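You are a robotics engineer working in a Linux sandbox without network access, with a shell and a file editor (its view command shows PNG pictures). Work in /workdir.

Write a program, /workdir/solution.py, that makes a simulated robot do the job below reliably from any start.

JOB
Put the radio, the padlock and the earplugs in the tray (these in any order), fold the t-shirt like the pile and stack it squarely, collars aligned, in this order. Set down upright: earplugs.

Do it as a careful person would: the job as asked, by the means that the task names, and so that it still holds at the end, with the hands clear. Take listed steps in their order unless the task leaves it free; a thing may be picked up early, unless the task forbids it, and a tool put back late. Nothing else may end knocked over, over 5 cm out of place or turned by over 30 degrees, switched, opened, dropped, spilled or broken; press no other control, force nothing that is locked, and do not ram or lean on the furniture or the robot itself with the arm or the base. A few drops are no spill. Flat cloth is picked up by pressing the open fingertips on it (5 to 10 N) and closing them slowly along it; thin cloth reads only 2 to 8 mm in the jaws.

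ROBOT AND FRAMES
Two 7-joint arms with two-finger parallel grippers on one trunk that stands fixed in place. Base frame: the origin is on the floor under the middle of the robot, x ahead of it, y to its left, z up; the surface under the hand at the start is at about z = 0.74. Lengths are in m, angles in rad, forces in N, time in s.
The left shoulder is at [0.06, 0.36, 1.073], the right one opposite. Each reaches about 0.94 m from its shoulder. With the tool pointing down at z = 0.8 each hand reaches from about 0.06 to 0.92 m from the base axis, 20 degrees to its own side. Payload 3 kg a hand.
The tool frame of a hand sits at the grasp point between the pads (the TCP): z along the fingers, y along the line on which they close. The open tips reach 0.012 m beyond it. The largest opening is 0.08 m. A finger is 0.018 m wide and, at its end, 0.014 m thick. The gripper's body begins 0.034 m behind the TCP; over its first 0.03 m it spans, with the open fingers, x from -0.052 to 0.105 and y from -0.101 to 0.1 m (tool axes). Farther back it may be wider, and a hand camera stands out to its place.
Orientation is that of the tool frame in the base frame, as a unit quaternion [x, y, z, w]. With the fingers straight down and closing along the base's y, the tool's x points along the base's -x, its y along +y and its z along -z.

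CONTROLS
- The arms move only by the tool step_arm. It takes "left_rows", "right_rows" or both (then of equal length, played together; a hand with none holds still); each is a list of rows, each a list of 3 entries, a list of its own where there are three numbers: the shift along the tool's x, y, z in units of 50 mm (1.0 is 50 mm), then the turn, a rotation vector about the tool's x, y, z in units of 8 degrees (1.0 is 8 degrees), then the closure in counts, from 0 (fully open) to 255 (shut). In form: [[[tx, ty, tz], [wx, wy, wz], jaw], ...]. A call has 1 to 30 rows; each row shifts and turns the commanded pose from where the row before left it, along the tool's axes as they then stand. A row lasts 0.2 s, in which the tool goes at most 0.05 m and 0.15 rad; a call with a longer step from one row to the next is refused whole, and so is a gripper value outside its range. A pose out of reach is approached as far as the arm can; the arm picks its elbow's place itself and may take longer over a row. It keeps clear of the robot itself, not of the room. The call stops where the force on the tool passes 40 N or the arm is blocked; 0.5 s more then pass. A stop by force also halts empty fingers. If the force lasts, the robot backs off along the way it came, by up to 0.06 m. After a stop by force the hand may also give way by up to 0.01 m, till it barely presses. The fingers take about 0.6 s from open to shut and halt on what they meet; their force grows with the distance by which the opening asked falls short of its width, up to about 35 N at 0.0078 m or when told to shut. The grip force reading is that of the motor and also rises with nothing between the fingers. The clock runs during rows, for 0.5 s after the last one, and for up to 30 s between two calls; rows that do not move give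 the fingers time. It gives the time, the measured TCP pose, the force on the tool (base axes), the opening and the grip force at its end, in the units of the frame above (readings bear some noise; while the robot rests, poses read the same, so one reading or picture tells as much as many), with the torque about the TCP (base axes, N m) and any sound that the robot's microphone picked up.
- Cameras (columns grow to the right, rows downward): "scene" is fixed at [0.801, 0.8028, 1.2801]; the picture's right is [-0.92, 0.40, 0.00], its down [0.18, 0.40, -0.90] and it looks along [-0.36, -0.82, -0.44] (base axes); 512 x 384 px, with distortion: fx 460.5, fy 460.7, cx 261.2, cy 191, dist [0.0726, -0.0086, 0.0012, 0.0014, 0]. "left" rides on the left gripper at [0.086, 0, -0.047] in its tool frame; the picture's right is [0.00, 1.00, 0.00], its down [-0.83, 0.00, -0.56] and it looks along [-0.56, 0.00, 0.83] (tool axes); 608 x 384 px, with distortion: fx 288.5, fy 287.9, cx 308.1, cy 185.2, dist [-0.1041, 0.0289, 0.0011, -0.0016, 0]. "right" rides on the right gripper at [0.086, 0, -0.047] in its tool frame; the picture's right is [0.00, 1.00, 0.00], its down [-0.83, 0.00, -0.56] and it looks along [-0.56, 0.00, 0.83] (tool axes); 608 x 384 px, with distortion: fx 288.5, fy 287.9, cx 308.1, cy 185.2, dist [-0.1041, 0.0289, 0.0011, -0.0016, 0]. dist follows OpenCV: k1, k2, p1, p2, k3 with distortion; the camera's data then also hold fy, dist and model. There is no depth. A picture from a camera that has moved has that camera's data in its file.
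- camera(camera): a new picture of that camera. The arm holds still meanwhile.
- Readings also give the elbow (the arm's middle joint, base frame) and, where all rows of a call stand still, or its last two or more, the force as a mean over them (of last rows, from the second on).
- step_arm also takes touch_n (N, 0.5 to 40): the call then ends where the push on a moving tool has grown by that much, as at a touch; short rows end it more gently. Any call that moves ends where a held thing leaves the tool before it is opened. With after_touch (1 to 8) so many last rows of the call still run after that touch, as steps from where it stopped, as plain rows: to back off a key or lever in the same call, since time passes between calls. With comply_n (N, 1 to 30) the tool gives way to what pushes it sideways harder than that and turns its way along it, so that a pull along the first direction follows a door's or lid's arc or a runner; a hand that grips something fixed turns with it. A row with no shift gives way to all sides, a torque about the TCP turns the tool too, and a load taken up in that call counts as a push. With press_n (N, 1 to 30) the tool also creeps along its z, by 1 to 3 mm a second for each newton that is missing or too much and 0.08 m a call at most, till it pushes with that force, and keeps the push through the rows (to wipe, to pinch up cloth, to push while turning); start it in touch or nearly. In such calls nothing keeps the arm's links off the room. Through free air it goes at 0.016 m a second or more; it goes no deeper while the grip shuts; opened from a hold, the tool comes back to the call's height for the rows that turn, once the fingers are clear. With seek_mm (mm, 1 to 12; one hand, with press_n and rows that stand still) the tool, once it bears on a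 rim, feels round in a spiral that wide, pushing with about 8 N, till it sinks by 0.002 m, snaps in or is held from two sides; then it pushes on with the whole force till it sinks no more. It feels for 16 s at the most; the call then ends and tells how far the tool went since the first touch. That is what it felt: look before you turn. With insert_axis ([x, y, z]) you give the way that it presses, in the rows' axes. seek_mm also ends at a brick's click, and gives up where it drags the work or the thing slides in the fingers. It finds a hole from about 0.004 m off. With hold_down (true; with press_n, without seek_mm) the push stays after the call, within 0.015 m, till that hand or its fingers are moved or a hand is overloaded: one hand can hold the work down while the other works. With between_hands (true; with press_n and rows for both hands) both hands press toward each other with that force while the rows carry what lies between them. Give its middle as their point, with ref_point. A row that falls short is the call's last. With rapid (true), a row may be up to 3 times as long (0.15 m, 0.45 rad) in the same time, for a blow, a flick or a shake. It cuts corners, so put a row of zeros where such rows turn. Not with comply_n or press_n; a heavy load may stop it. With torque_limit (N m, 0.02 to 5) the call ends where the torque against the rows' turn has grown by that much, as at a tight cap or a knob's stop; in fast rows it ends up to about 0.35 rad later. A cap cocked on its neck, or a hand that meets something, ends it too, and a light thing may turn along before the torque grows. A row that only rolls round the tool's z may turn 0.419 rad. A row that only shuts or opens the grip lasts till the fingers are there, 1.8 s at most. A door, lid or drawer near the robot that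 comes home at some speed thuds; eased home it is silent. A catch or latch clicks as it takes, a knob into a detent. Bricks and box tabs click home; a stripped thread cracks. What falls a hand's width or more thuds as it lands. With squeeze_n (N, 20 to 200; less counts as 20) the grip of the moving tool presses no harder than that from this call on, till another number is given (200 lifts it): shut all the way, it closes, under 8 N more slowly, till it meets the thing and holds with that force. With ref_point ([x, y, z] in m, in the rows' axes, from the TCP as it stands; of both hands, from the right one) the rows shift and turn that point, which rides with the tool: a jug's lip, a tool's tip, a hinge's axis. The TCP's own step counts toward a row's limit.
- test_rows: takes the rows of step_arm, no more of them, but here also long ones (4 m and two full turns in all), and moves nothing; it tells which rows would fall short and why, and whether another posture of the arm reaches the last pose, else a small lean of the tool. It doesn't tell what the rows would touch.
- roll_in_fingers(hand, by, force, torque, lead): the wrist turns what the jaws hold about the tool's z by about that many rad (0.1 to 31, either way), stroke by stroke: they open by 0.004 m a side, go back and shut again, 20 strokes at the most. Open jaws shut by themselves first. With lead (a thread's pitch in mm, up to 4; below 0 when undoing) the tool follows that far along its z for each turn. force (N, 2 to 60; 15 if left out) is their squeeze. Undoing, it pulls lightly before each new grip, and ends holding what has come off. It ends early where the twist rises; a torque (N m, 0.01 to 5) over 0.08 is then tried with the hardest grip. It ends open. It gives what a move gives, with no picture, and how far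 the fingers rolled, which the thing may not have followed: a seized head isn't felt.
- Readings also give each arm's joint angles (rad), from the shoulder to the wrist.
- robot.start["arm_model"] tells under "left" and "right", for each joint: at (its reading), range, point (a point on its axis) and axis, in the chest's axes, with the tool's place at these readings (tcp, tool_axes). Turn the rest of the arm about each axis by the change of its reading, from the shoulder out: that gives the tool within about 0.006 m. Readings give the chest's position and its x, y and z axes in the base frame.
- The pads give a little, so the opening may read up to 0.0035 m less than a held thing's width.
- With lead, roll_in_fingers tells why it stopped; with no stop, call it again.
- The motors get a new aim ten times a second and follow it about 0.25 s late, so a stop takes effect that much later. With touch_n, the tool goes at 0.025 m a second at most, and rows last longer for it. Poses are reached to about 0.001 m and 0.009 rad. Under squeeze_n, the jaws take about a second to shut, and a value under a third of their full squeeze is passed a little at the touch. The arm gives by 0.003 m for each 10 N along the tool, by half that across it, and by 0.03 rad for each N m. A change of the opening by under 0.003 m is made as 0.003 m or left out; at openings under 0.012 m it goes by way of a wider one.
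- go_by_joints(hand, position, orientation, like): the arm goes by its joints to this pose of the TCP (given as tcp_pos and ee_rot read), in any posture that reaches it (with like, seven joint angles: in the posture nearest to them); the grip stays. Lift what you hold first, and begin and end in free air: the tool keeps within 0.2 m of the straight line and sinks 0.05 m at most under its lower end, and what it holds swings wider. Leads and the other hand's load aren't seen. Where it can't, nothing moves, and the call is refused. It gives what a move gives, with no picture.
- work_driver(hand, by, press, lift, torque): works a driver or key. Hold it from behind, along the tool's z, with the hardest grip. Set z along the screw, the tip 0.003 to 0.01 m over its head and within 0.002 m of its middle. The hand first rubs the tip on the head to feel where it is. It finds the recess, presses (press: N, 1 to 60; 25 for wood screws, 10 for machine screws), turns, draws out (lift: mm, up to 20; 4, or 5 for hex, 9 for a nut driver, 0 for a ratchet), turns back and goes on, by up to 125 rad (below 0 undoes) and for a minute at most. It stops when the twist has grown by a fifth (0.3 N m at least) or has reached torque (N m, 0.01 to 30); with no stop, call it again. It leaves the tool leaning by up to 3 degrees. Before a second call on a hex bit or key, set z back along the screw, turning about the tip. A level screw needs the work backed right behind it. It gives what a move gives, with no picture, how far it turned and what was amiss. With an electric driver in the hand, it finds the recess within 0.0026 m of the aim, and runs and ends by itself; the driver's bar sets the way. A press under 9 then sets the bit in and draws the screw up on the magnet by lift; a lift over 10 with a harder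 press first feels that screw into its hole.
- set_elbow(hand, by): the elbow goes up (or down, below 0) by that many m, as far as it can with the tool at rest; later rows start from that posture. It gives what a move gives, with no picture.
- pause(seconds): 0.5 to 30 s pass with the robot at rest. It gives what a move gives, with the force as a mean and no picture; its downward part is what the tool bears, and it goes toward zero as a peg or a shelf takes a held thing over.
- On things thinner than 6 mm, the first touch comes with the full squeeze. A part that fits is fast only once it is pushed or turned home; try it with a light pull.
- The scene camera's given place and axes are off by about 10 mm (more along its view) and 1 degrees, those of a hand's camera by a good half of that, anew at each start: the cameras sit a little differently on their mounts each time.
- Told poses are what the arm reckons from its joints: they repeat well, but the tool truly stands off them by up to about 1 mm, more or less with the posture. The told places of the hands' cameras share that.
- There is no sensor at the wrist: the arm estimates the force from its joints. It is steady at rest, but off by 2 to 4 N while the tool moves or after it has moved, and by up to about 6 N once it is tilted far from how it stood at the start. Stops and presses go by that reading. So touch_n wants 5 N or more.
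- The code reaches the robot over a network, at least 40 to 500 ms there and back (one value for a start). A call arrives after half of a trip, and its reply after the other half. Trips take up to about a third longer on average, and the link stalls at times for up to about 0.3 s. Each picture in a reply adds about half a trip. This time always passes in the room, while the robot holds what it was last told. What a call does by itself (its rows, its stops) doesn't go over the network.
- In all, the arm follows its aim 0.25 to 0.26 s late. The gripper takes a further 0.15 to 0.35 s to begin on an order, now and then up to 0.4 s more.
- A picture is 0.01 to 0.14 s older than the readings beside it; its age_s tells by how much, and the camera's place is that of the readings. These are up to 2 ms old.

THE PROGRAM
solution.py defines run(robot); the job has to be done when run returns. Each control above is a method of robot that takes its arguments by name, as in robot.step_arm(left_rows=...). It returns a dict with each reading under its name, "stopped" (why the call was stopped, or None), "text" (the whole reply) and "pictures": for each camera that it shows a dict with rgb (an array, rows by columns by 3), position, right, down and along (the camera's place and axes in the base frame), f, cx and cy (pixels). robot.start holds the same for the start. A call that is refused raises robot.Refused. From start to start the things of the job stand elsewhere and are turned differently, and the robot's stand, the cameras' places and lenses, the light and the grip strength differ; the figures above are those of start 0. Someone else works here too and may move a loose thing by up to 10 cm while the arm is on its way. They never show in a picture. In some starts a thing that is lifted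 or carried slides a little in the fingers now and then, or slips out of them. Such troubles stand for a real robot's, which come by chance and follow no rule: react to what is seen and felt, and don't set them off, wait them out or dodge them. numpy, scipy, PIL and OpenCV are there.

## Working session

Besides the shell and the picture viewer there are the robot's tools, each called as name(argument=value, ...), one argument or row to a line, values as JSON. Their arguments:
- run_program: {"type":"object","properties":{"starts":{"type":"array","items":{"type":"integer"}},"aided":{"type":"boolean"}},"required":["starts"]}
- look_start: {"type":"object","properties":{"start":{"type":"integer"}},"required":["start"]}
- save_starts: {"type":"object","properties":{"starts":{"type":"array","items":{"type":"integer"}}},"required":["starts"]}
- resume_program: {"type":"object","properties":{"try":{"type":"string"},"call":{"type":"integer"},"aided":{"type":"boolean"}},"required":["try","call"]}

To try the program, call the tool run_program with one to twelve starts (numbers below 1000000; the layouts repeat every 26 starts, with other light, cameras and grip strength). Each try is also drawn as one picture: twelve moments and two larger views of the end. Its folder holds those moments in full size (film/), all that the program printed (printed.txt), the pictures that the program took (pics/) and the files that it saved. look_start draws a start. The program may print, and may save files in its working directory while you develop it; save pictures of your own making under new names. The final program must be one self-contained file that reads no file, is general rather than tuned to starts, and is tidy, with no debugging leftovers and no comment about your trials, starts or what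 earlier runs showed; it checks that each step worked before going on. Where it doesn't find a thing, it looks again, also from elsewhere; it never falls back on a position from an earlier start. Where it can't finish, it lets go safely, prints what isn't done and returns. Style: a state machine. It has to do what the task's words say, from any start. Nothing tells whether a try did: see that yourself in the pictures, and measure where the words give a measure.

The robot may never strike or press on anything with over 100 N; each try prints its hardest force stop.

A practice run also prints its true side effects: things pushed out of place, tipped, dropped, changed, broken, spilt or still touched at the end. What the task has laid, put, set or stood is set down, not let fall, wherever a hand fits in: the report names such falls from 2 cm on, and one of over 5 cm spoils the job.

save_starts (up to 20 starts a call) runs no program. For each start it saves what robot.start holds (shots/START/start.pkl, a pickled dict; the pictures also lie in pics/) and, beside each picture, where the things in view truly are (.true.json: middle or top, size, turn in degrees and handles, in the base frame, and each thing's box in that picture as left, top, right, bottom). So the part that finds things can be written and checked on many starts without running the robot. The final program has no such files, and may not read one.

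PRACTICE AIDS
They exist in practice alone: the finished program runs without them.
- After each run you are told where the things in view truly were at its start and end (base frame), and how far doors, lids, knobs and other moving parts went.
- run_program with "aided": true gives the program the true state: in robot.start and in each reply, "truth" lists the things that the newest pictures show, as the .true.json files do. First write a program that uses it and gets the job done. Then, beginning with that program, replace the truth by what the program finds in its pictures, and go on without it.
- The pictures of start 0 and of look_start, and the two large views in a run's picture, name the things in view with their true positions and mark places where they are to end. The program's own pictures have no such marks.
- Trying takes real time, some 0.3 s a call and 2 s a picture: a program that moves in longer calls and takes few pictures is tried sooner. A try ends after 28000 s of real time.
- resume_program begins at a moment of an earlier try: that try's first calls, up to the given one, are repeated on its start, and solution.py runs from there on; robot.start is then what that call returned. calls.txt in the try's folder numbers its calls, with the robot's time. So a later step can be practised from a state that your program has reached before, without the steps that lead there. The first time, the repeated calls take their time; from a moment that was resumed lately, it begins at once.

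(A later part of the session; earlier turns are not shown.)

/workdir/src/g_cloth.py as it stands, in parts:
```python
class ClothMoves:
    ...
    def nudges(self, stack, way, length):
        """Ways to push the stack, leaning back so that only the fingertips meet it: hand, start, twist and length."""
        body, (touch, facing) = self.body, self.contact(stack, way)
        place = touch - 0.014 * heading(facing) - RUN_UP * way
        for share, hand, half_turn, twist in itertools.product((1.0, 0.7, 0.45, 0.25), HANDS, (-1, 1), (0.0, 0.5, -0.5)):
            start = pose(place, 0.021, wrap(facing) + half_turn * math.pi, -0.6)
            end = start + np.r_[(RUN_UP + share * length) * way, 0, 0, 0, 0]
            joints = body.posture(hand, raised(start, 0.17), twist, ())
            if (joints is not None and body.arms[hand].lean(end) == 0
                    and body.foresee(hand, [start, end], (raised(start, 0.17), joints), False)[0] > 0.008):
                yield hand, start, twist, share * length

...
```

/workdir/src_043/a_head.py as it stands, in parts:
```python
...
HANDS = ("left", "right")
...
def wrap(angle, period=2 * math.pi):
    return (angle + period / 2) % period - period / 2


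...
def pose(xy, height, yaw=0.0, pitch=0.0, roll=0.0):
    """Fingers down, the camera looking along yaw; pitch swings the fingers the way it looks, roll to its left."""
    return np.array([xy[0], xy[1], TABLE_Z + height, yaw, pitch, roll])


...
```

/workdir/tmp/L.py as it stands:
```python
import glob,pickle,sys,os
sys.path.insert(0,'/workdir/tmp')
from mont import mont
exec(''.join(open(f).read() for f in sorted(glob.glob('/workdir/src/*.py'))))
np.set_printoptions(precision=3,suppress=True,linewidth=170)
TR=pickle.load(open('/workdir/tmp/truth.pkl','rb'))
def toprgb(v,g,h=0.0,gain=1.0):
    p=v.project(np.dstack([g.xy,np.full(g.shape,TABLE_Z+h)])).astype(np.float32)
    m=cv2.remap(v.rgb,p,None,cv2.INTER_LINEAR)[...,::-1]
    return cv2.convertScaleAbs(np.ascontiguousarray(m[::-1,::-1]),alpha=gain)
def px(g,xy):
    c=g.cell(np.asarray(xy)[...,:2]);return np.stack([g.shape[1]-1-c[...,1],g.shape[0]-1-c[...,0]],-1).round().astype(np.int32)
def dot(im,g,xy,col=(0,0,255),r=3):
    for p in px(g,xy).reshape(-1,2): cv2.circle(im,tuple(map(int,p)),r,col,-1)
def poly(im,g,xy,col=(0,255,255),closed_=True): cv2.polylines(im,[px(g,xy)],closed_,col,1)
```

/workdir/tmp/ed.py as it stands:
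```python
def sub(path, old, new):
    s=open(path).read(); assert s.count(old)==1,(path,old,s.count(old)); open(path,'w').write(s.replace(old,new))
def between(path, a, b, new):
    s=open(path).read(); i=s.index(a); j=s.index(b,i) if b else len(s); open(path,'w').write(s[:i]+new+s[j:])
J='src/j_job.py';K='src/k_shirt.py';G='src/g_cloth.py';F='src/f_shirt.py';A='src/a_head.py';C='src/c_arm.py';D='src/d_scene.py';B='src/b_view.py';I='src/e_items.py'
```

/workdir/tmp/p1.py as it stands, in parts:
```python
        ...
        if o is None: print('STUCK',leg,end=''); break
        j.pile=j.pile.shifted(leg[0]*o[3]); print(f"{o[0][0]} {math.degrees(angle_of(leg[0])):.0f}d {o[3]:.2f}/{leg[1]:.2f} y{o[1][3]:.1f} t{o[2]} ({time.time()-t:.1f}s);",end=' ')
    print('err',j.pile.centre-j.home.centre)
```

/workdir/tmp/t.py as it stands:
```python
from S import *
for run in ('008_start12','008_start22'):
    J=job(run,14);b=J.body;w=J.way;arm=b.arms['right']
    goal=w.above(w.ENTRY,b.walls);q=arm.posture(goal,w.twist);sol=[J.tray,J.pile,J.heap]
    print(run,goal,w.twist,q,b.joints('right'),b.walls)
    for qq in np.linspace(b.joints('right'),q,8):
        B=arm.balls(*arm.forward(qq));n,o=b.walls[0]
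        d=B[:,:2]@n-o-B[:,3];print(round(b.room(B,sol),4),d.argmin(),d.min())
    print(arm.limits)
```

```bash
cd /workdir && cat src/d_scene.py src/f_shirt.py
```

```text
# ---------------------------------------------------------------- the table and the solid things on it

class Table:
    """The table's near edge, its bare top and the walls that bound it."""

    def __init__(self, views, shoulders):
        self.grid = grid = Grid((-0.1, -1.1), (1.5, 1.3), 0.005)
        green, seen = np.zeros((2,) + grid.shape, bool)
        for view in views:
            top = view.top(grid)
            steep = np.linalg.norm(grid.xy - view.position[:2], axis=-1) < 2.6 * (view.position[2] - TABLE_Z)
            green |= opened(top.table, 2) & steep
            seen |= top.seen & steep
        parts = blobs(closed(green, 3), 4000)
        if not parts:
            raise Trouble("no table in view")
        outline = grid.outline(parts[0])
        border = outline[grid.read(shrunk(seen, 4), outline) > 0.5]
        angle = max(np.radians(np.arange(0, 90, 0.25)),
                    key=lambda a: sum(self.side(outline, border, a + k * QUARTER)[2] for k in range(4)))
        sides = [self.side(outline, border, angle + k * QUARTER) for k in range(4)]
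        self.inward, self.edge, _ = max(sides, key=lambda s: s[1])
        self.left = left_of(self.inward)
        self.walls = [(normal, offset) for normal, offset, length in sides
                      if length * grid.step > 0.1 and min(s[:2] @ normal for s in shoulders) > offset + 0.1]
        self.top = grid.fill(cv2.convexHull(outline.astype(np.float32))[:, 0])

    @staticmethod
    def side(outline, border, angle):
        """The inward normal of the table's side at an angle, its offset, and on how many points it rests."""
        normal = heading(angle)
        depths = border @ normal
        depths = depths[depths < (outline @ normal).min() + 0.03]
        if len(depths) == 0:
            return normal, (outline @ normal).min(), 0
        middle = np.median(depths)
        return normal, middle - 0.002, np.exp(-0.5 * ((depths - middle) / 0.004) ** 2).sum()

    @property
    def yaw(self):
        return angle_of(self.inward)

    def place(self, deep, across):
        """The point so deep in from the near edge and so far to the left."""
        return (self.edge + deep) * self.inward + across * self.left

    def deep(self, xy):
        return np.asarray(xy)[..., :2] @ self.inward - self.edge

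    def across(self, xy):
        return np.asarray(xy)[..., :2] @ self.left

    def covers(self, grid):
        return self.grid.read(shrunk(self.top, 1), grid.xy) > 0.5


class Solid:
    """A box on the table: its middle, the angle of its long axis, its half sizes and its height."""

    def __init__(self, centre, angle, half, height):
        self.centre, self.angle, self.half, self.height = np.array(centre, float), angle, np.array(half), height

    @property
    def along(self):
        return heading(self.angle)

    @property
    def corners(self):
        return rectangle(self.centre, self.angle, self.half)

    def local(self, xy):
        return (np.asarray(xy) - self.centre) @ np.array([self.along, left_of(self.along)]).T

    def point(self, ahead, left):
        return self.centre + ahead * self.along + left * left_of(self.along)

    def shifted(self, shift):
        return Solid(self.centre + shift, self.angle, self.half, self.height)

    def distance(self, xy):
        """Signed distance from the outline, positive outside."""
        beyond = np.abs(self.local(xy)) - self.half
        return np.linalg.norm(np.maximum(beyond, 0), axis=-1) + np.minimum(beyond.max(-1), 0)

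    def fitted(self, grid, evidence, free=False):
        """This box shifted and turned, and resized if free, to cover the most positive evidence."""
        near = (np.abs(self.distance(grid.xy)) < 0.025) & (evidence != 0)
        points, weights = grid.xy[near], evidence[near]

        def box(x):
            grow = 0.01 * x[3:] if free else 0
            return Solid(self.centre + 0.01 * x[:2], self.angle + 0.01 * x[2] / self.half.max(),
                         self.half + grow, self.height)

        def loss(x):
            trial = box(x)
            return -weights @ np.prod(1 + np.tanh((trial.half - np.abs(trial.local(points))) / 0.003), -1)

        size = 5 if free else 3
        simplex = np.r_[np.zeros((1, size)), 0.4 * np.eye(size)]
        return box(minimize(loss, simplex[0], method="Nelder-Mead",
                            options={"initial_simplex": simplex, "xatol": 0.02, "fatol": 1e9}).x)


def footprint(views, grid, heights, colour, background=None, within=True):
    """Evidence for where a thing of one colour stands: 1 inside, -1 outside, 0 where nothing shows."""
    inside, outside = np.zeros((2,) + grid.shape)
    for view in views:
        tops = [view.top(grid, h, within) for h in heights]
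        masks = [colour(t) for t in tops]
        inside += np.all(masks, 0)
        outside += np.any([(t.seen if background is None else background(t)) & ~m for t, m in zip(tops, masks)], 0)
    return np.sign(inside - 1.5 * outside)


def box_around(grid, mask, height):
    centre, sides, degrees = cv2.minAreaRect(grid.xy[mask].astype(np.float32))
    angle = math.radians(degrees) + (QUARTER if sides[1] > sides[0] else 0)
    return Solid(centre, angle, np.sort(sides)[::-1] / 2, height)


class Kind:
    """What is known of a thing beforehand: its body's half sizes, its height, its colour and what juts from it."""

    def __init__(self, name, half, height, colour, tail=0.0, grasp=0.016):
        self.name, self.half, self.height, self.colour = name, np.array(half), height, colour
        self.tail, self.grasp = tail, grasp

    def find(self, views, table, near=None, radius=0.16, floor=0.0):
        """The thing's body as a box that points toward its tail, or None."""
        grid = (Grid((0.1, -1.0), (1.25, 1.1), 0.003) if near is None else Grid.around(near, radius, 0.0015))
        heights = (floor + 0.2 * self.height, floor + 0.85 * self.height)
        evidence = footprint(views, grid, heights, self.colour, within=table.covers(grid))
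        area = 4 * self.half.prod()
        boxes = []
        for part in blobs(opened(evidence > 0, 0.008 / grid.step), 0.4 * area / grid.step ** 2):
            box = box_around(grid, part, self.height)
            boxes.append((np.abs(np.log(box.half / self.half)).sum() + 1 - grid.area(part) / (4 * box.half.prod()), box))
        if not boxes or min(b[0] for b in boxes) > 0.8:
            return None
        box = min(boxes, key=lambda b: b[0])[1]
        if not self.tail:
            return Solid(box.centre, 0.0, self.half, self.height)
        tops = [v.top(grid, floor + 0.5 * self.height, table.covers(grid)) for v in views]
        metal = sum(t.grey & ~grown(self.colour(t), 0.004 / grid.step) for t in tops)
        options = []
        for quarter in range(0, 4, 1 if self.half[0] < 1.5 * self.half[1] else 2):
            body = Solid(box.centre, box.angle + quarter * QUARTER, self.half, self.height)
            zone = Solid(body.point(self.half[0] + 0.021, 0), body.angle, (0.013, self.half[1]), 0)
            options.append((metal[grid.fill(zone.corners)].sum(), body))
        return max(options, key=lambda o: o[0])[1].fitted(grid, evidence)

    def whole(self, body):
        """The box round the body and its tail."""
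        return Solid(body.point(self.tail / 2, 0), body.angle, self.half + (self.tail / 2, 0), self.height)


ITEMS = (Kind("radio", (0.049, 0.025), 0.03, radio_mask, tail=0.04),
         Kind("padlock", (0.024, 0.019), 0.02, padlock_mask, tail=0.033),
         Kind("earplugs", (0.022, 0.022), 0.045, earplugs_mask, grasp=0.028))
TRAY_HEIGHT, TRAY_FLOOR, TRAY_WALL = 0.04, 0.004, 0.004


def tray_footprint(views, grid):
    return footprint(views, grid, (0.01, TRAY_HEIGHT - 0.002), tray_mask,
                     lambda t: opened(closed(t.table, 1), 0.02 / grid.step))


def tray_stands(view, tray):
    """Whether a picture agrees with where the tray is thought to be."""
    grid = Grid.around(tray.centre, 0.26, 0.002)
    evidence, distance = tray_footprint([view], grid), tray.distance(grid.xy)
    return grid.area(opened((evidence * np.sign(distance) > 0) & (np.abs(distance) > 0.008), 1)) < 2e-4


def find_tray(views, known=None):
    """The tray's outer box; where it is known already, its size is kept."""
    grid = Grid((0.1, -1.0), (1.25, 1.1), 0.003) if known is None else Grid.around(known.centre, 0.26, 0.002)
    evidence = tray_footprint(views, grid)
    parts = blobs(opened(evidence > 0, 0.004 / grid.step), 0.008 / grid.step ** 2)
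    if not parts:
        return None
    box = box_around(grid, parts[0], TRAY_HEIGHT)
    if known is None:
        return box.fitted(grid, evidence, free=True)
    turned = known.angle + wrap(box.angle - known.angle, QUARTER)
    trials = [guess.fitted(grid, evidence) for guess in (known, Solid(box.centre, turned, known.half, TRAY_HEIGHT))]
    return max(trials, key=lambda t: evidence[t.distance(grid.xy) < 0].sum())


def box_gap(first, second):
    """How far apart two boxes are; below zero where they overlap."""
    return min(a.distance(np.linspace(b.corners, np.roll(b.corners, 1, 0), 9)).min()
               for a, b in ((first, second), (second, first)))


def lettering(top, cloth):
    """The print on a piece of cloth as a point at its emblem, turned from the words toward that; None without one."""
    inner = shrunk(cloth, 0.005 / top.grid.step)
    if not (inner & top.blue).any():
        return None
    emblem = inner & top.seen & (top.blueness < -0.1) & (top.redness > 0.2)
    words = inner & top.seen & (top.light > np.median(top.light[inner & top.blue]) + 0.45) & (top.blueness > 0.12)
    words &= ~grown(emblem, 0.008 / top.grid.step)
    if top.grid.area(emblem) < 1.5e-4:
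        return None
    centre = top.grid.xy[emblem].mean(0)
    words = top.grid.xy[words & (np.linalg.norm(top.grid.xy - centre, axis=-1) < 0.095)]
    if len(words) * top.grid.step ** 2 < 1.5e-4:
        return Solid(centre, None, (0, 0), top.height)
    upward = angle_of(centre - words.mean(0))
    across_lines = angle_of(np.linalg.eigh(np.cov(words.T))[1][:, 0])
    return Solid(centre, upward + np.clip(0.7 * wrap(across_lines - upward, math.pi), -0.15, 0.15), (0, 0), top.height)


def cloth_mask(top):
    return filled(closed(top.blue, 0.003 / top.grid.step))


PILE_HEIGHT, STACK_HEIGHT = 0.042, 0.062


def find_pile(views, known=None, height=PILE_HEIGHT):
    """The pile of folded shirts as a box that points toward their collars."""
    grid = Grid((0.1, -1.0), (1.25, 1.1), 0.003) if known is None else Grid.around(known.centre, 0.28, 0.002)
    evidence = footprint(views, grid, (height - 0.013, height), cloth_mask, lambda t: t.table)
    parts = blobs(opened(evidence > 0, 0.03 / grid.step), 0.03 / grid.step ** 2)
    boxes = [box_around(grid, part, height) for part in parts]
    squareness = [grid.area(part) / (4 * box.half.prod()) for part, box in zip(parts, boxes)]
    if not parts or max(squareness) < 0.88:
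        return None
    merits = squareness if known is None else [-np.linalg.norm(box.centre - known.centre) for box in boxes]
    box = boxes[int(np.argmax(merits))].fitted(grid, evidence, free=True)
    close = Grid.around(box.centre, 0.2, 0.002)
    face = close.fill(box.corners)
    marks = [lettering(top, face) for top in (v.top(close, height) for v in views) if top.seen[face].mean() > 0.8]
    ways = [mark.along for mark in marks if mark and mark.angle is not None]
    if not ways:
        return None
    quarters = round(wrap(angle_of(np.mean(ways, 0)) - box.angle) / QUARTER)
    return Solid(box.centre, wrap(box.angle + quarters * QUARTER), np.roll(box.half, quarters), height)


def find_heap(views, table, pile):
    """A box round the crumpled shirt."""
    grid = Grid((0.1, -1.0), (1.25, 1.1), 0.004)
    evidence = footprint(views, grid, (0.015,), cloth_mask, lambda t: t.table, table.covers(grid))
    parts = blobs(opened((evidence > 0) & (pile.distance(grid.xy) > 0.02), 2), 0.012 / grid.step ** 2)
    return box_around(grid, parts[0], 0.09) if parts else None


# ---------------------------------------------------------------- the t-shirt

OVERHANG, RUN_UP, SLANT = 0.04, 0.03, 0.25
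TURNOVER = ((0.68, 0.2), (0.2, 0.215), (-0.28, 0.2), (-0.62, 0.15), (-0.83, 0.1), (-0.98, 0.055), (-1.06, 0.033))


class Shirt:
    """The t-shirt as it shows from above: its outline, its tips and its straight edges."""

    LENGTH, HALF = 0.48, 0.176

    def __init__(self, views, table, centre, solids, height=0.004):
        self.grid = grid = Grid.around(centre, 0.5, 0.002)
        for view, solid in itertools.product(views, solids):
            view.hide([at(c, h) for c in rectangle(solid.centre, solid.angle, solid.half + 0.008)
                       for h in (0.0, solid.height)])
        self.tops = [view.top(grid, height, table.covers(grid)) for view in views]
        self.seen = np.any([top.seen for top in self.tops], 0)
        bare = np.any([top.seen & ~self.fabric(top) for top in self.tops], 0)
        parts = blobs(opened(closed(self.seen & ~bare, 1), 1), 0.008 / grid.step ** 2)
        if not parts:
            raise Trouble("the t-shirt is not in view")
        self.mask = filled(parts[0])
        self.outline = grid.outline(self.mask)
        self.centre, self.area = grid.xy[self.mask].mean(0), grid.area(self.mask)

    @staticmethod
    def fabric(top):
        blue = top.seen & (top.blueness - top.redness > 0.13) & (top.blueness > 0.19)
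        emblem = top.seen & (top.redness > 0.12) & (top.blueness < 0.0) & grown(opened(blue, 2), 0.02 / top.grid.step)
        return blue | grown(opened(emblem, 1), 1)

    def tips(self, radius=0.022):
        """The corners of the outline, each with the direction from it into the cloth and how blunt it is."""
        kernel = disk(radius / self.grid.step).astype(np.float32)
        cover = cv2.filter2D((self.mask | ~self.seen).astype(np.float32), -1, kernel / kernel.sum())
        cover = self.grid.read(cover, self.outline)
        corners = (cover == ndimage.minimum_filter1d(cover, int(0.06 / self.grid.step), mode="wrap")) & (cover < 0.46)
        inner = self.grid.xy[self.mask]
        return [(tip, unit(inner[np.linalg.norm(inner - tip, axis=1) < radius].mean(0) - tip), blunt)
                for tip, blunt in zip(self.outline[corners], cover[corners])]

    def tip(self, merit):
        """The corner of most merit, of which the sharper ones get a little more, and the way into the cloth."""
        tips = self.tips()
        if not tips:
            raise Trouble("the t-shirt shows no tip")
        return max(tips, key=lambda t: merit(t[0]) - 0.25 * t[2])[:2]

    def reach(self, origin, way, offsets):
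        """How far the cloth reaches from origin along way, on parallel lines so far to the left."""
        steps = np.arange(-0.3, 0.6, 0.001)
        points = origin + np.asarray(offsets)[:, None, None] * left_of(way) + steps[:, None] * way
        return np.where(self.grid.read(self.mask, points) > 0.5, steps, -0.3).max(1)

    def edge(self, origin, way, first, last):
        """A stretch of the edge that faces way: its distance, its turn and how far it strays from straight."""
        offsets = np.linspace(first, last, 24)
        reach = self.reach(origin, way, offsets)
        slope = np.median((reach[12:] - reach[:12]) / (offsets[12:] - offsets[:12]))
        rest = reach - slope * (offsets - offsets.mean())
        return np.median(rest), -math.atan(slope), np.percentile(np.abs(rest - np.median(rest)), 90)

    def body(self, inward, length):
        """The box from the edge nearest the robot over so much of both sides; None unless all three are straight."""
        along = inward
        for _ in range(3):
            left, right = (self.outline[np.argmax(self.outline @ (side * left_of(along) - along))] for side in (1, -1))
            along = -left_of(unit(left - right))
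        origin, half = (left + right) / 2, np.linalg.norm(left - right) / 2
        for _ in range(3):
            across = left_of(along)
            near = self.edge(origin, -along, -0.8 * half, 0.8 * half)
            left, right = self.edge(origin, across, -length, -0.03), self.edge(origin, -across, 0.03, length)
            origin, half = origin - near[0] * along + (left[0] - right[0]) / 2 * across, (left[0] + right[0]) / 2
            turns = np.array([near[1], left[1], right[1]])
            along = heading(angle_of(along) + np.average(turns, weights=np.square([1.6 * half, length, length])))
        if half < 0.05 or max(near[2], left[2], right[2]) > 0.018 or np.ptp(turns) > 0.5 or along @ inward < 0.6:
            return None
        end = self.reach(origin, along, np.linspace(-0.07, 0.07, 15)).max()
        return Solid(origin + end / 2 * along, angle_of(along), (end / 2, half), 0.0)

    def printed(self):
        """The print, from a view that shows its words if there is one; None where it does not show."""
        marks = [mark for mark in (lettering(top, self.mask) for top in self.tops) if mark]
        return min(marks, key=lambda mark: mark.angle is None, default=None)

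    def neck(self, box):
        """The point midway between the collar's two tips at the far end of a box; None unless both show."""
        offsets = np.arange(-0.12, 0.1201, 0.002)
        reach = ndimage.uniform_filter1d(self.reach(box.centre, box.along, offsets), 3)
        peak = sum(np.minimum(reach - np.roll(reach, shift), 0.012) for shift in (-9, 9))
        pairs = [(min(peak[i], peak[j]) + (reach[i] + reach[j]) / 2 - np.median(reach[i + 12:j - 11]), i, j)
                 for i in range(9, 60) for j in range(i + 46, min(i + 60, len(offsets) - 9))
                 if abs(reach[i] - reach[j]) < 0.025]
        relief, i, j = max(pairs, default=(0, 0, 0))
        return box.point((reach[i] + reach[j]) / 2, (offsets[i] + offsets[j]) / 2) if relief > 0.014 else None

    def midline(self, box):
        """The box moved and turned so that its axis runs midway between the cloth's two sides."""
        stations = np.linspace(0.03 - box.half[0], box.half[0] - 0.06, 24)
        left, right = (self.reach(box.centre, side * left_of(box.along), -side * stations) for side in (1, -1))
        shown = left + right > 0.14
        if shown.sum() < 8:
            return box
        slope, offset = np.polyfit(stations[shown], (left - right)[shown] / 2, 1)
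        return Solid(box.point(0, offset), box.angle + math.atan(slope), box.half, box.height)

    def corner(self, way):
        """The point of the outline that lies farthest along way."""
        return self.outline[np.argmax(self.outline @ way)]

    def packet(self):
        """The box of the t-shirt folded in half, pointing toward its collar; None if it is not such a packet."""
        box, mark = box_around(self.grid, self.mask, 0.03), self.printed()
        if mark is None or mark.angle is None or not 0.08 < box.half[1] < box.half[0] < 0.15 or self.area < 3 * box.half.prod():
            return None
        box = box.fitted(self.grid, np.where(self.mask, 1, -1) * self.seen, free=True)
        quarters = round(wrap(mark.angle - box.angle) / QUARTER)
        return Solid(box.centre, wrap(box.angle + quarters * QUARTER), np.roll(box.half, quarters), box.height)
```

```bash
cd /workdir && export PYTHONPATH=$PYTHONPATH:tmp && ./build.sh dev/t.py && time python3 tmp/p1.py; cat tmp/S.py; cat build.sh
```

```text
built
0 pulls 1 berth [0.561 0.208] len 0.19 dir 220 | l 32d 0.17/0.17 y-2.8 t0.0 (0.0s); l 94d 0.03/0.03 y-1.3 t0.0 (0.0s); l 4d 0.06/0.06 y-2.8 t0.0 (0.0s); err [-0.     0.007]
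1 pulls 0 berth [0.604 0.282] len 0.04 dir 200 | r 6d 0.04/0.04 y3.0 t0.0 (0.0s); err [ 0.001 -0.009]
2 pulls 0 berth [0.574 0.356] len 0.14 dir 220 | l -2d 0.05/0.05 y2.9 t0.0 (0.0s); l 60d 0.11/0.11 y-1.9 t0.0 (0.0s); err [0. 0.]
3 pulls 0 berth [0.473 0.337] len 0.16 dir 210 | r 26d 0.11/0.16 y3.3 t0.0 (0.0s); l 26d 0.05/0.05 y-2.9 t0.0 (0.0s); err [ 0.004 -0.009]
4 pulls 2 berth [0.552 0.2  ] len 0.23 dir 255 | l 40d 0.12/0.12 y-2.7 t0.0 (0.0s); l 102d 0.15/0.15 y-1.1 t0.0 (0.0s); l 12d 0.13/0.13 y-2.7 t0.0 (0.0s); err [-0.002  0.012]
5 pulls 0 berth [0.509 0.281] len 0.3 dir 235 | l 30d 0.21/0.21 y-2.9 t0.0 (0.0s); l 92d 0.14/0.14 y-1.3 t0.0 (0.0s); err [0. 0.]
6 pulls 1 berth [0.502 0.259] len 0.25 dir 215 | l 35d 0.25/0.25 y-2.7 t0.0 (0.0s); l 11d 0.06/0.06 y-2.7 t0.0 (0.0s); err [-0.001  0.008]
7 pulls 0 berth [0.51  0.285] len 0.2 dir 225 | l 29d 0.16/0.16 y-2.9 t0.0 (0.0s); l 91d 0.06/0.06 y-1.3 t0.0 (0.0s); err [0. 0.]
8 pulls 0 berth [0.626 0.197] len 0.23 dir 240 | l 14d 0.07/0.07 y-3.1 t0.0 (0.0s); l 76d 0.19/0.19 y-1.6 t0.0 (0.0s); err [-0.  0.]
9 pulls 0 berth [0.632 0.213] len 0.04 dir 185 | l 5d 0.04/0.04 y-3.2 t0.0 (0.0s); err [0. 0.]
10 pulls 0 berth [0.508 0.406] len 0.12 dir 210 | STUCK (array([1.   , 0.023]), np.float64(0.07432547991017584))err [-0.104 -0.06 ]
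11 pulls 1 berth [0.524 0.308] len 0.18 dir 205 | l 21d 0.18/0.18 y-3.0 t0.0 (0.0s); l 12d 0.06/0.06 y-3.0 t0.0 (0.0s); err [0. 0.]
12 pulls 0 berth [0.469 0.381] len 0.15 dir 215 | r 16d 0.05/0.12 y3.2 t0.0 (0.0s); r 16d 0.02/0.06 y3.2 t0.0 (0.1s); STUCK (array([0.96 , 0.281]), np.float64(0.04801851492416176))err [-0.058 -0.066]
13 pulls 0 berth [0.504 0.321] len 0.16 dir 245 | l 21d 0.06/0.06 y-3.0 t0.0 (0.0s); l 83d 0.13/0.13 y-1.5 t0.0 (0.0s); err [0. 0.]
15 pulls 1 berth [0.559 0.26 ] len 0.24 dir 235 | l 20d 0.12/0.12 y-3.0 t0.0 (0.0s); l 82d 0.15/0.15 y-1.5 t0.0 (0.0s); STUCK (array([0.989, 0.149]), np.float64(0.06499999999999996))err [-0.064 -0.01 ]
17 pulls 0 berth [0.442 0.403] len 0.11 dir 215 | r 16d 0.04/0.09 y3.2 t0.0 (0.0s); STUCK (array([0.96 , 0.281]), np.float64(0.04695143681473599))err [-0.054 -0.052]
18 pulls 1 berth [0.67  0.228] len 0.12 dir 230 | l 54d 0.12/0.12 y-2.0 t0.0 (0.0s); l -8d 0.07/0.07 y2.8 t0.0 (0.0s); err [-0.    -0.001]
margin 0.008
margin -0.004
19 pulls 5 berth [0.603 0.212] len 0.27 dir 260 | l 28d 0.05/0.05 y-2.9 t0.0 (0.0s); l 90d 0.24/0.24 y-1.3 t0.0 (0.0s); STUCK (array([0.981, 0.196]), np.float64(0.19500000000000003))err [-0.191 -0.038]
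20 pulls 0 berth [0.587 0.285] len 0.05 dir 205 | r 10d 0.05/0.05 y3.1 t0.0 (0.0s); err [ 0.002 -0.012]
24 pulls 0 berth [0.577 0.326] len 0.14 dir 215 | r 4d 0.02/0.08 y3.0 t0.0 (0.0s); STUCK (array([0.997, 0.075]), np.float64(0.06149027971682748))err [-0.095 -0.078]
25 pulls 0 berth [0.502 0.306] len 0.03 dir 180 | r -0d 0.03/0.03 y3.4 t0.0 (0.0s); err [0. 0.]
from L import *
import zlib
def shots(run):
    out=[]
    with open(f'/workdir/runs/{run}/shots.pkl','rb') as f:
        while True:
            try: out.append(pickle.load(f))
            except EOFError: break
    return out
def rgb(s): return cv2.imdecode(s['png'],cv2.IMREAD_COLOR)
def view(s):
    v=View(dict(s['pic'],rgb=rgb(s)),s['hand'],s['gap'])
    v.mount(s['mount']); v.clear=np.unpackbits(s['clear'])[:v.clear.size].reshape(v.clear.shape)>0
    return v
def unplain(o):
    if isinstance(o, Counter): return o
    if isinstance(o, dict):
        if "__kind__" in o: return [k for k in ITEMS if k.name == o["__kind__"]][0]
        d = {k: unplain(v) for k, v in o.items() if k != "__class__"}
        if "__class__" in o:
            if o["__class__"] not in globals(): return None
            x = object.__new__(globals()[o["__class__"]]); x.__dict__.update(d); return x
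        return d
    if isinstance(o, (list, tuple)): return type(o)(unplain(v) for v in o)
    return o
def job(run,n=None):
    fs=sorted(glob.glob(f'/workdir/runs/{run}/state_*.pkl'),key=lambda f:int(f.split('_')[-1][:-4]))
    f=fs[-1] if n is None else [x for x in fs if int(x.split('_')[-1][:-4])<=n][-1]
    return unplain(pickle.loads(zlib.decompress(open(f,'rb').read()))[1])
if __name__=='__main__':
    # S.py out cols scale run:idx,idx ...
    ims=[];labs=[]
    for a in sys.argv[4:]:
        r,i=a.split(':');S=shots(r)
        if i[0].isalpha(): i=','.join(str(k) for k,x in enumerate(S) if x['state'] in i.split(',') or x['state']+'/'+x['hand'][0] in i.split(',')) or '9999'
        idx=range(*[int(x) if x else len(S) for x in i.split('..')]) if '..' in i else map(int,i.split(','))
        for k in idx:
            if k<len(S): ims.append(rgb(S[k])[...,::-1].copy());labs.append(f"{r[4:]} {k} #{S[k]['n']} {S[k]['state']} {S[k]['hand'][0]}")
    mont(ims,sys.argv[1],int(sys.argv[2]),float(sys.argv[3]),labs)
def marked(x,scale=1.0,gain=1.6):
    im=cv2.convertScaleAbs(rgb(x)[...,::-1].copy(),alpha=gain);im=cv2.resize(im,None,fx=scale,fy=scale,interpolation=cv2.INTER_CUBIC)
    if x['hand']!='scene':
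        t=x['truth']['blue t-shirt'];v=view(x)
        for p,n in zip(v.project(np.array(t['own_corners']+[t['neck']]))*scale,('H1','H2','B','A','N')):
            cv2.circle(im,tuple(map(int,p)),3,(0,0,255),-1);cv2.putText(im,n,(int(p[0])+4,int(p[1])),0,0.5,(0,255,255),1)
    return im
#!/bin/bash
# build.sh [extra python appended after the dev hooks] ; build.sh final
cd /workdir
if [ "$1" = final ]; then cat src/*.py > solution.py; else cat src/*.py dev/dbg.py > solution.py; for a in "$@"; do if [ -f "$a" ]; then cat "$a"; else echo "$a"; fi >> solution.py; done; fi
python3 -m py_compile solution.py && echo built
real	0m8.690s
user	0m8.738s
sys	0m0.036s
```

```bash
cd /workdir && export PYTHONPATH=$PYTHONPATH:tmp && cat > tmp/e1.py <<'EOF'
from ed import *
sub(G,"""        for share, hand, half_turn, twist in itertools.product((1.0, 0.7, 0.45, 0.25), HANDS, (-1, 1), (0.0, 0.5, -0.5)):
            start = pose(place, 0.021, wrap(facing) + half_turn * math.pi, -0.6)""",
"""        for (lean, share), hand, half_turn, twist in itertools.product(
                ((0.6, 1.0), (0.6, 0.6), (0.45, 1.0), (0.45, 0.6), (0.6, 0.3), (0.45, 0.3), (0.3, 1.0), (0.3, 0.4)),
                HANDS, (-1, 1), (0.0, 0.5, -0.5)):
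            start = pose(place, 0.027 - 0.01 * lean, wrap(facing) + half_turn * math.pi, -lean)""")
EOF
python3 tmp/e1.py; sed -i 's/y{o\[1\]\[3\]:.1f} t{o\[2\]} ({time.time()-t:.1f}s);/p{-o[1][4]:.2f} t{o[2]};/' tmp/p1.py; ./build.sh dev/t.py && time python3 tmp/p1.py; grep -h "SHIRT -> return_pile" runs/043_start3[0-3]/log.txt | cut -c1-330 | head
```

```text
built
0 pulls 1 berth [0.561 0.208] len 0.19 dir 220 | l 32d 0.17/0.17 p0.60 t0.0; l 94d 0.03/0.03 p0.60 t0.0; l 4d 0.06/0.06 p0.60 t0.0; err [-0.     0.007]
1 pulls 0 berth [0.604 0.282] len 0.04 dir 200 | r 6d 0.04/0.04 p0.60 t0.0; err [ 0.001 -0.009]
2 pulls 0 berth [0.574 0.356] len 0.14 dir 220 | l -2d 0.05/0.05 p0.60 t0.0; l 60d 0.11/0.11 p0.60 t0.0; err [0. 0.]
3 pulls 0 berth [0.473 0.337] len 0.16 dir 210 | r 26d 0.10/0.16 p0.60 t0.0; l 26d 0.06/0.06 p0.60 t0.0; err [ 0.004 -0.009]
4 pulls 2 berth [0.552 0.2  ] len 0.23 dir 255 | l 40d 0.12/0.12 p0.60 t0.0; l 102d 0.15/0.15 p0.60 t0.0; l 12d 0.13/0.13 p0.60 t0.0; err [-0.002  0.012]
5 pulls 0 berth [0.509 0.281] len 0.3 dir 235 | l 30d 0.21/0.21 p0.60 t0.0; l 92d 0.14/0.14 p0.60 t0.0; err [0. 0.]
6 pulls 1 berth [0.502 0.259] len 0.25 dir 215 | l 35d 0.25/0.25 p0.60 t0.0; l 11d 0.06/0.06 p0.60 t0.0; err [-0.001  0.008]
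7 pulls 0 berth [0.51  0.285] len 0.2 dir 225 | l 29d 0.16/0.16 p0.60 t0.0; l 91d 0.06/0.06 p0.60 t0.0; err [0. 0.]
8 pulls 0 berth [0.626 0.197] len 0.23 dir 240 | l 14d 0.07/0.07 p0.60 t0.0; l 76d 0.19/0.19 p0.60 t0.0; err [-0.  0.]
9 pulls 0 berth [0.632 0.213] len 0.04 dir 185 | l 5d 0.04/0.04 p0.60 t0.0; err [0. 0.]
10 pulls 0 berth [0.508 0.406] len 0.12 dir 210 | STUCK (array([1.   , 0.023]), np.float64(0.07432547991017584))err [-0.104 -0.06 ]
11 pulls 1 berth [0.524 0.308] len 0.18 dir 205 | l 21d 0.18/0.18 p0.60 t0.0; l 12d 0.06/0.06 p0.60 t0.0; err [0. 0.]
12 pulls 0 berth [0.469 0.381] len 0.15 dir 215 | r 16d 0.07/0.12 p0.60 t0.0; l 16d 0.05/0.05 p0.45 t-0.5; l 78d 0.05/0.05 p0.60 t0.0; err [0. 0.]
13 pulls 0 berth [0.504 0.321] len 0.16 dir 245 | l 21d 0.06/0.06 p0.60 t0.0; l 83d 0.13/0.13 p0.60 t0.0; err [0. 0.]
15 pulls 1 berth [0.559 0.26 ] len 0.24 dir 235 | l 20d 0.12/0.12 p0.60 t0.0; l 82d 0.15/0.15 p0.60 t0.0; l 9d 0.06/0.06 p0.45 t0.5; err [0. 0.]
17 pulls 0 berth [0.442 0.403] len 0.11 dir 215 | r 16d 0.03/0.09 p0.60 t0.0; r 16d 0.02/0.06 p0.60 t0.0; STUCK (array([0.96 , 0.281]), np.float64(0.041829461889492076))err [-0.049 -0.05 ]
18 pulls 1 berth [0.67  0.228] len 0.12 dir 230 | l 54d 0.12/0.12 p0.60 t0.0; l -8d 0.07/0.07 p0.60 t0.0; err [-0.    -0.001]
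margin 0.008
margin -0.004
19 pulls 5 berth [0.603 0.212] len 0.27 dir 260 | l 28d 0.05/0.05 p0.60 t0.0; l 90d 0.24/0.24 p0.60 t0.0; l 11d 0.12/0.20 p0.45 t0.0; l 11d 0.08/0.08 p0.60 t0.0; err [0. 0.]
20 pulls 0 berth [0.587 0.285] len 0.05 dir 205 | r 10d 0.05/0.05 p0.60 t0.0; err [ 0.002 -0.012]
24 pulls 0 berth [0.577 0.326] len 0.14 dir 215 | l 4d 0.08/0.08 p0.30 t0.0; l 66d 0.08/0.08 p0.60 t0.0; err [0. 0.]
25 pulls 0 berth [0.502 0.306] len 0.03 dir 180 | r -0d 0.03/0.03 p0.60 t0.0; err [0. 0.]
   SHIRT -> return_pile [[0.598, 0.262, 0.056], [0.61, 0.2, 0.051], [0.564, 0.154, 0.055], [0.511, 0.253, 0.053], [0.63, 0.239, 0.048]] open 0.28 top 0.816 c [0.513, 0.204] PILE [([0.532, 0.204], -71.0), ([0.54, 0.216], -74.0)]
   SHIRT -> return_pile [[0.648, 0.291, 0.056], [0.66, 0.229, 0.051], [0.615, 0.183, 0.055], [0.561, 0.281, 0.053], [0.68, 0.268, 0.048]] open 0.28 top 0.816 c [0.564, 0.233] PILE [([0.581, 0.232], -71.0), ([0.587, 0.242], -74.0)]
   SHIRT -> return_pile [[0.703, 0.357, 0.056], [0.713, 0.295, 0.051], [0.666, 0.25, 0.055], [0.616, 0.351, 0.053], [0.734, 0.333, 0.048]] open 0.28 top 0.819 c [0.617, 0.303] PILE [([0.632, 0.297], -72.0), ([0.632, 0.296], -75.0)]
   SHIRT -> return_pile [[0.725, 0.39, 0.056], [0.734, 0.328, 0.051], [0.687, 0.283, 0.055], [0.637, 0.384, 0.053], [0.756, 0.366, 0.048]] open 0.28 top 0.819 c [0.638, 0.335] PILE [([0.654, 0.33], -72.0), ([0.653, 0.329], -74.0)]
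   SHIRT -> return_pile [[0.787, 0.497, 0.056], [0.807, 0.438, 0.051], [0.768, 0.386, 0.055], [0.702, 0.477, 0.053], [0.822, 0.479, 0.048]] open 0.28 top 0.819 c [0.711, 0.43] PILE [([0.726, 0.426], -63.0), ([0.723, 0.418], -66.0)]
   SHIRT -> return_pile [[0.821, 0.515, 0.056], [0.845, 0.457, 0.051], [0.81, 0.402, 0.055], [0.738, 0.489, 0.053], [0.857, 0.499, 0.048]] open 0.28 top 0.819 c [0.75, 0.442] PILE [([0.765, 0.439], -59.0), ([0.763, 0.431], -61.0)]
   SHIRT -> return_pile [[0.582, 0.326, 0.052], [0.556, 0.277, 0.053], [0.483, 0.232, 0.054], [0.454, 0.336, 0.057], [0.583, 0.292, 0.049]] open 0.28 top 0.815 c [0.47, 0.278] PILE [([0.491, 0.276], -82.0), ([0.501, 0.285], -84.0)]
   SHIRT -> return_pile [[0.627, 0.437, 0.052], [0.607, 0.386, 0.053], [0.541, 0.332, 0.054], [0.498, 0.43, 0.057], [0.632, 0.403, 0.049]] open 0.28 top 0.817 c [0.522, 0.376] PILE [([0.542, 0.371], -73.0), ([0.545, 0.37], -77.0)]
   SHIRT -> return_pile [[0.643, 0.451, 0.052], [0.623, 0.399, 0.053], [0.557, 0.345, 0.054], [0.514, 0.443, 0.057], [0.648, 0.417, 0.049]] open 0.28 top 0.816 c [0.538, 0.389] PILE [([0.557, 0.384], -73.0), ([0.561, 0.383], -77.0)]
   SHIRT -> return_pile [[0.654, 0.458, 0.052], [0.635, 0.406, 0.053], [0.568, 0.353, 0.054], [0.525, 0.451, 0.057], [0.66, 0.424, 0.049]] open 0.28 top 0.816 c [0.549, 0.396] PILE [([0.569, 0.392], -74.0), ([0.572, 0.39], -77.0)]
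real	0m8.659s
user	0m8.807s
sys	0m0.044s
```

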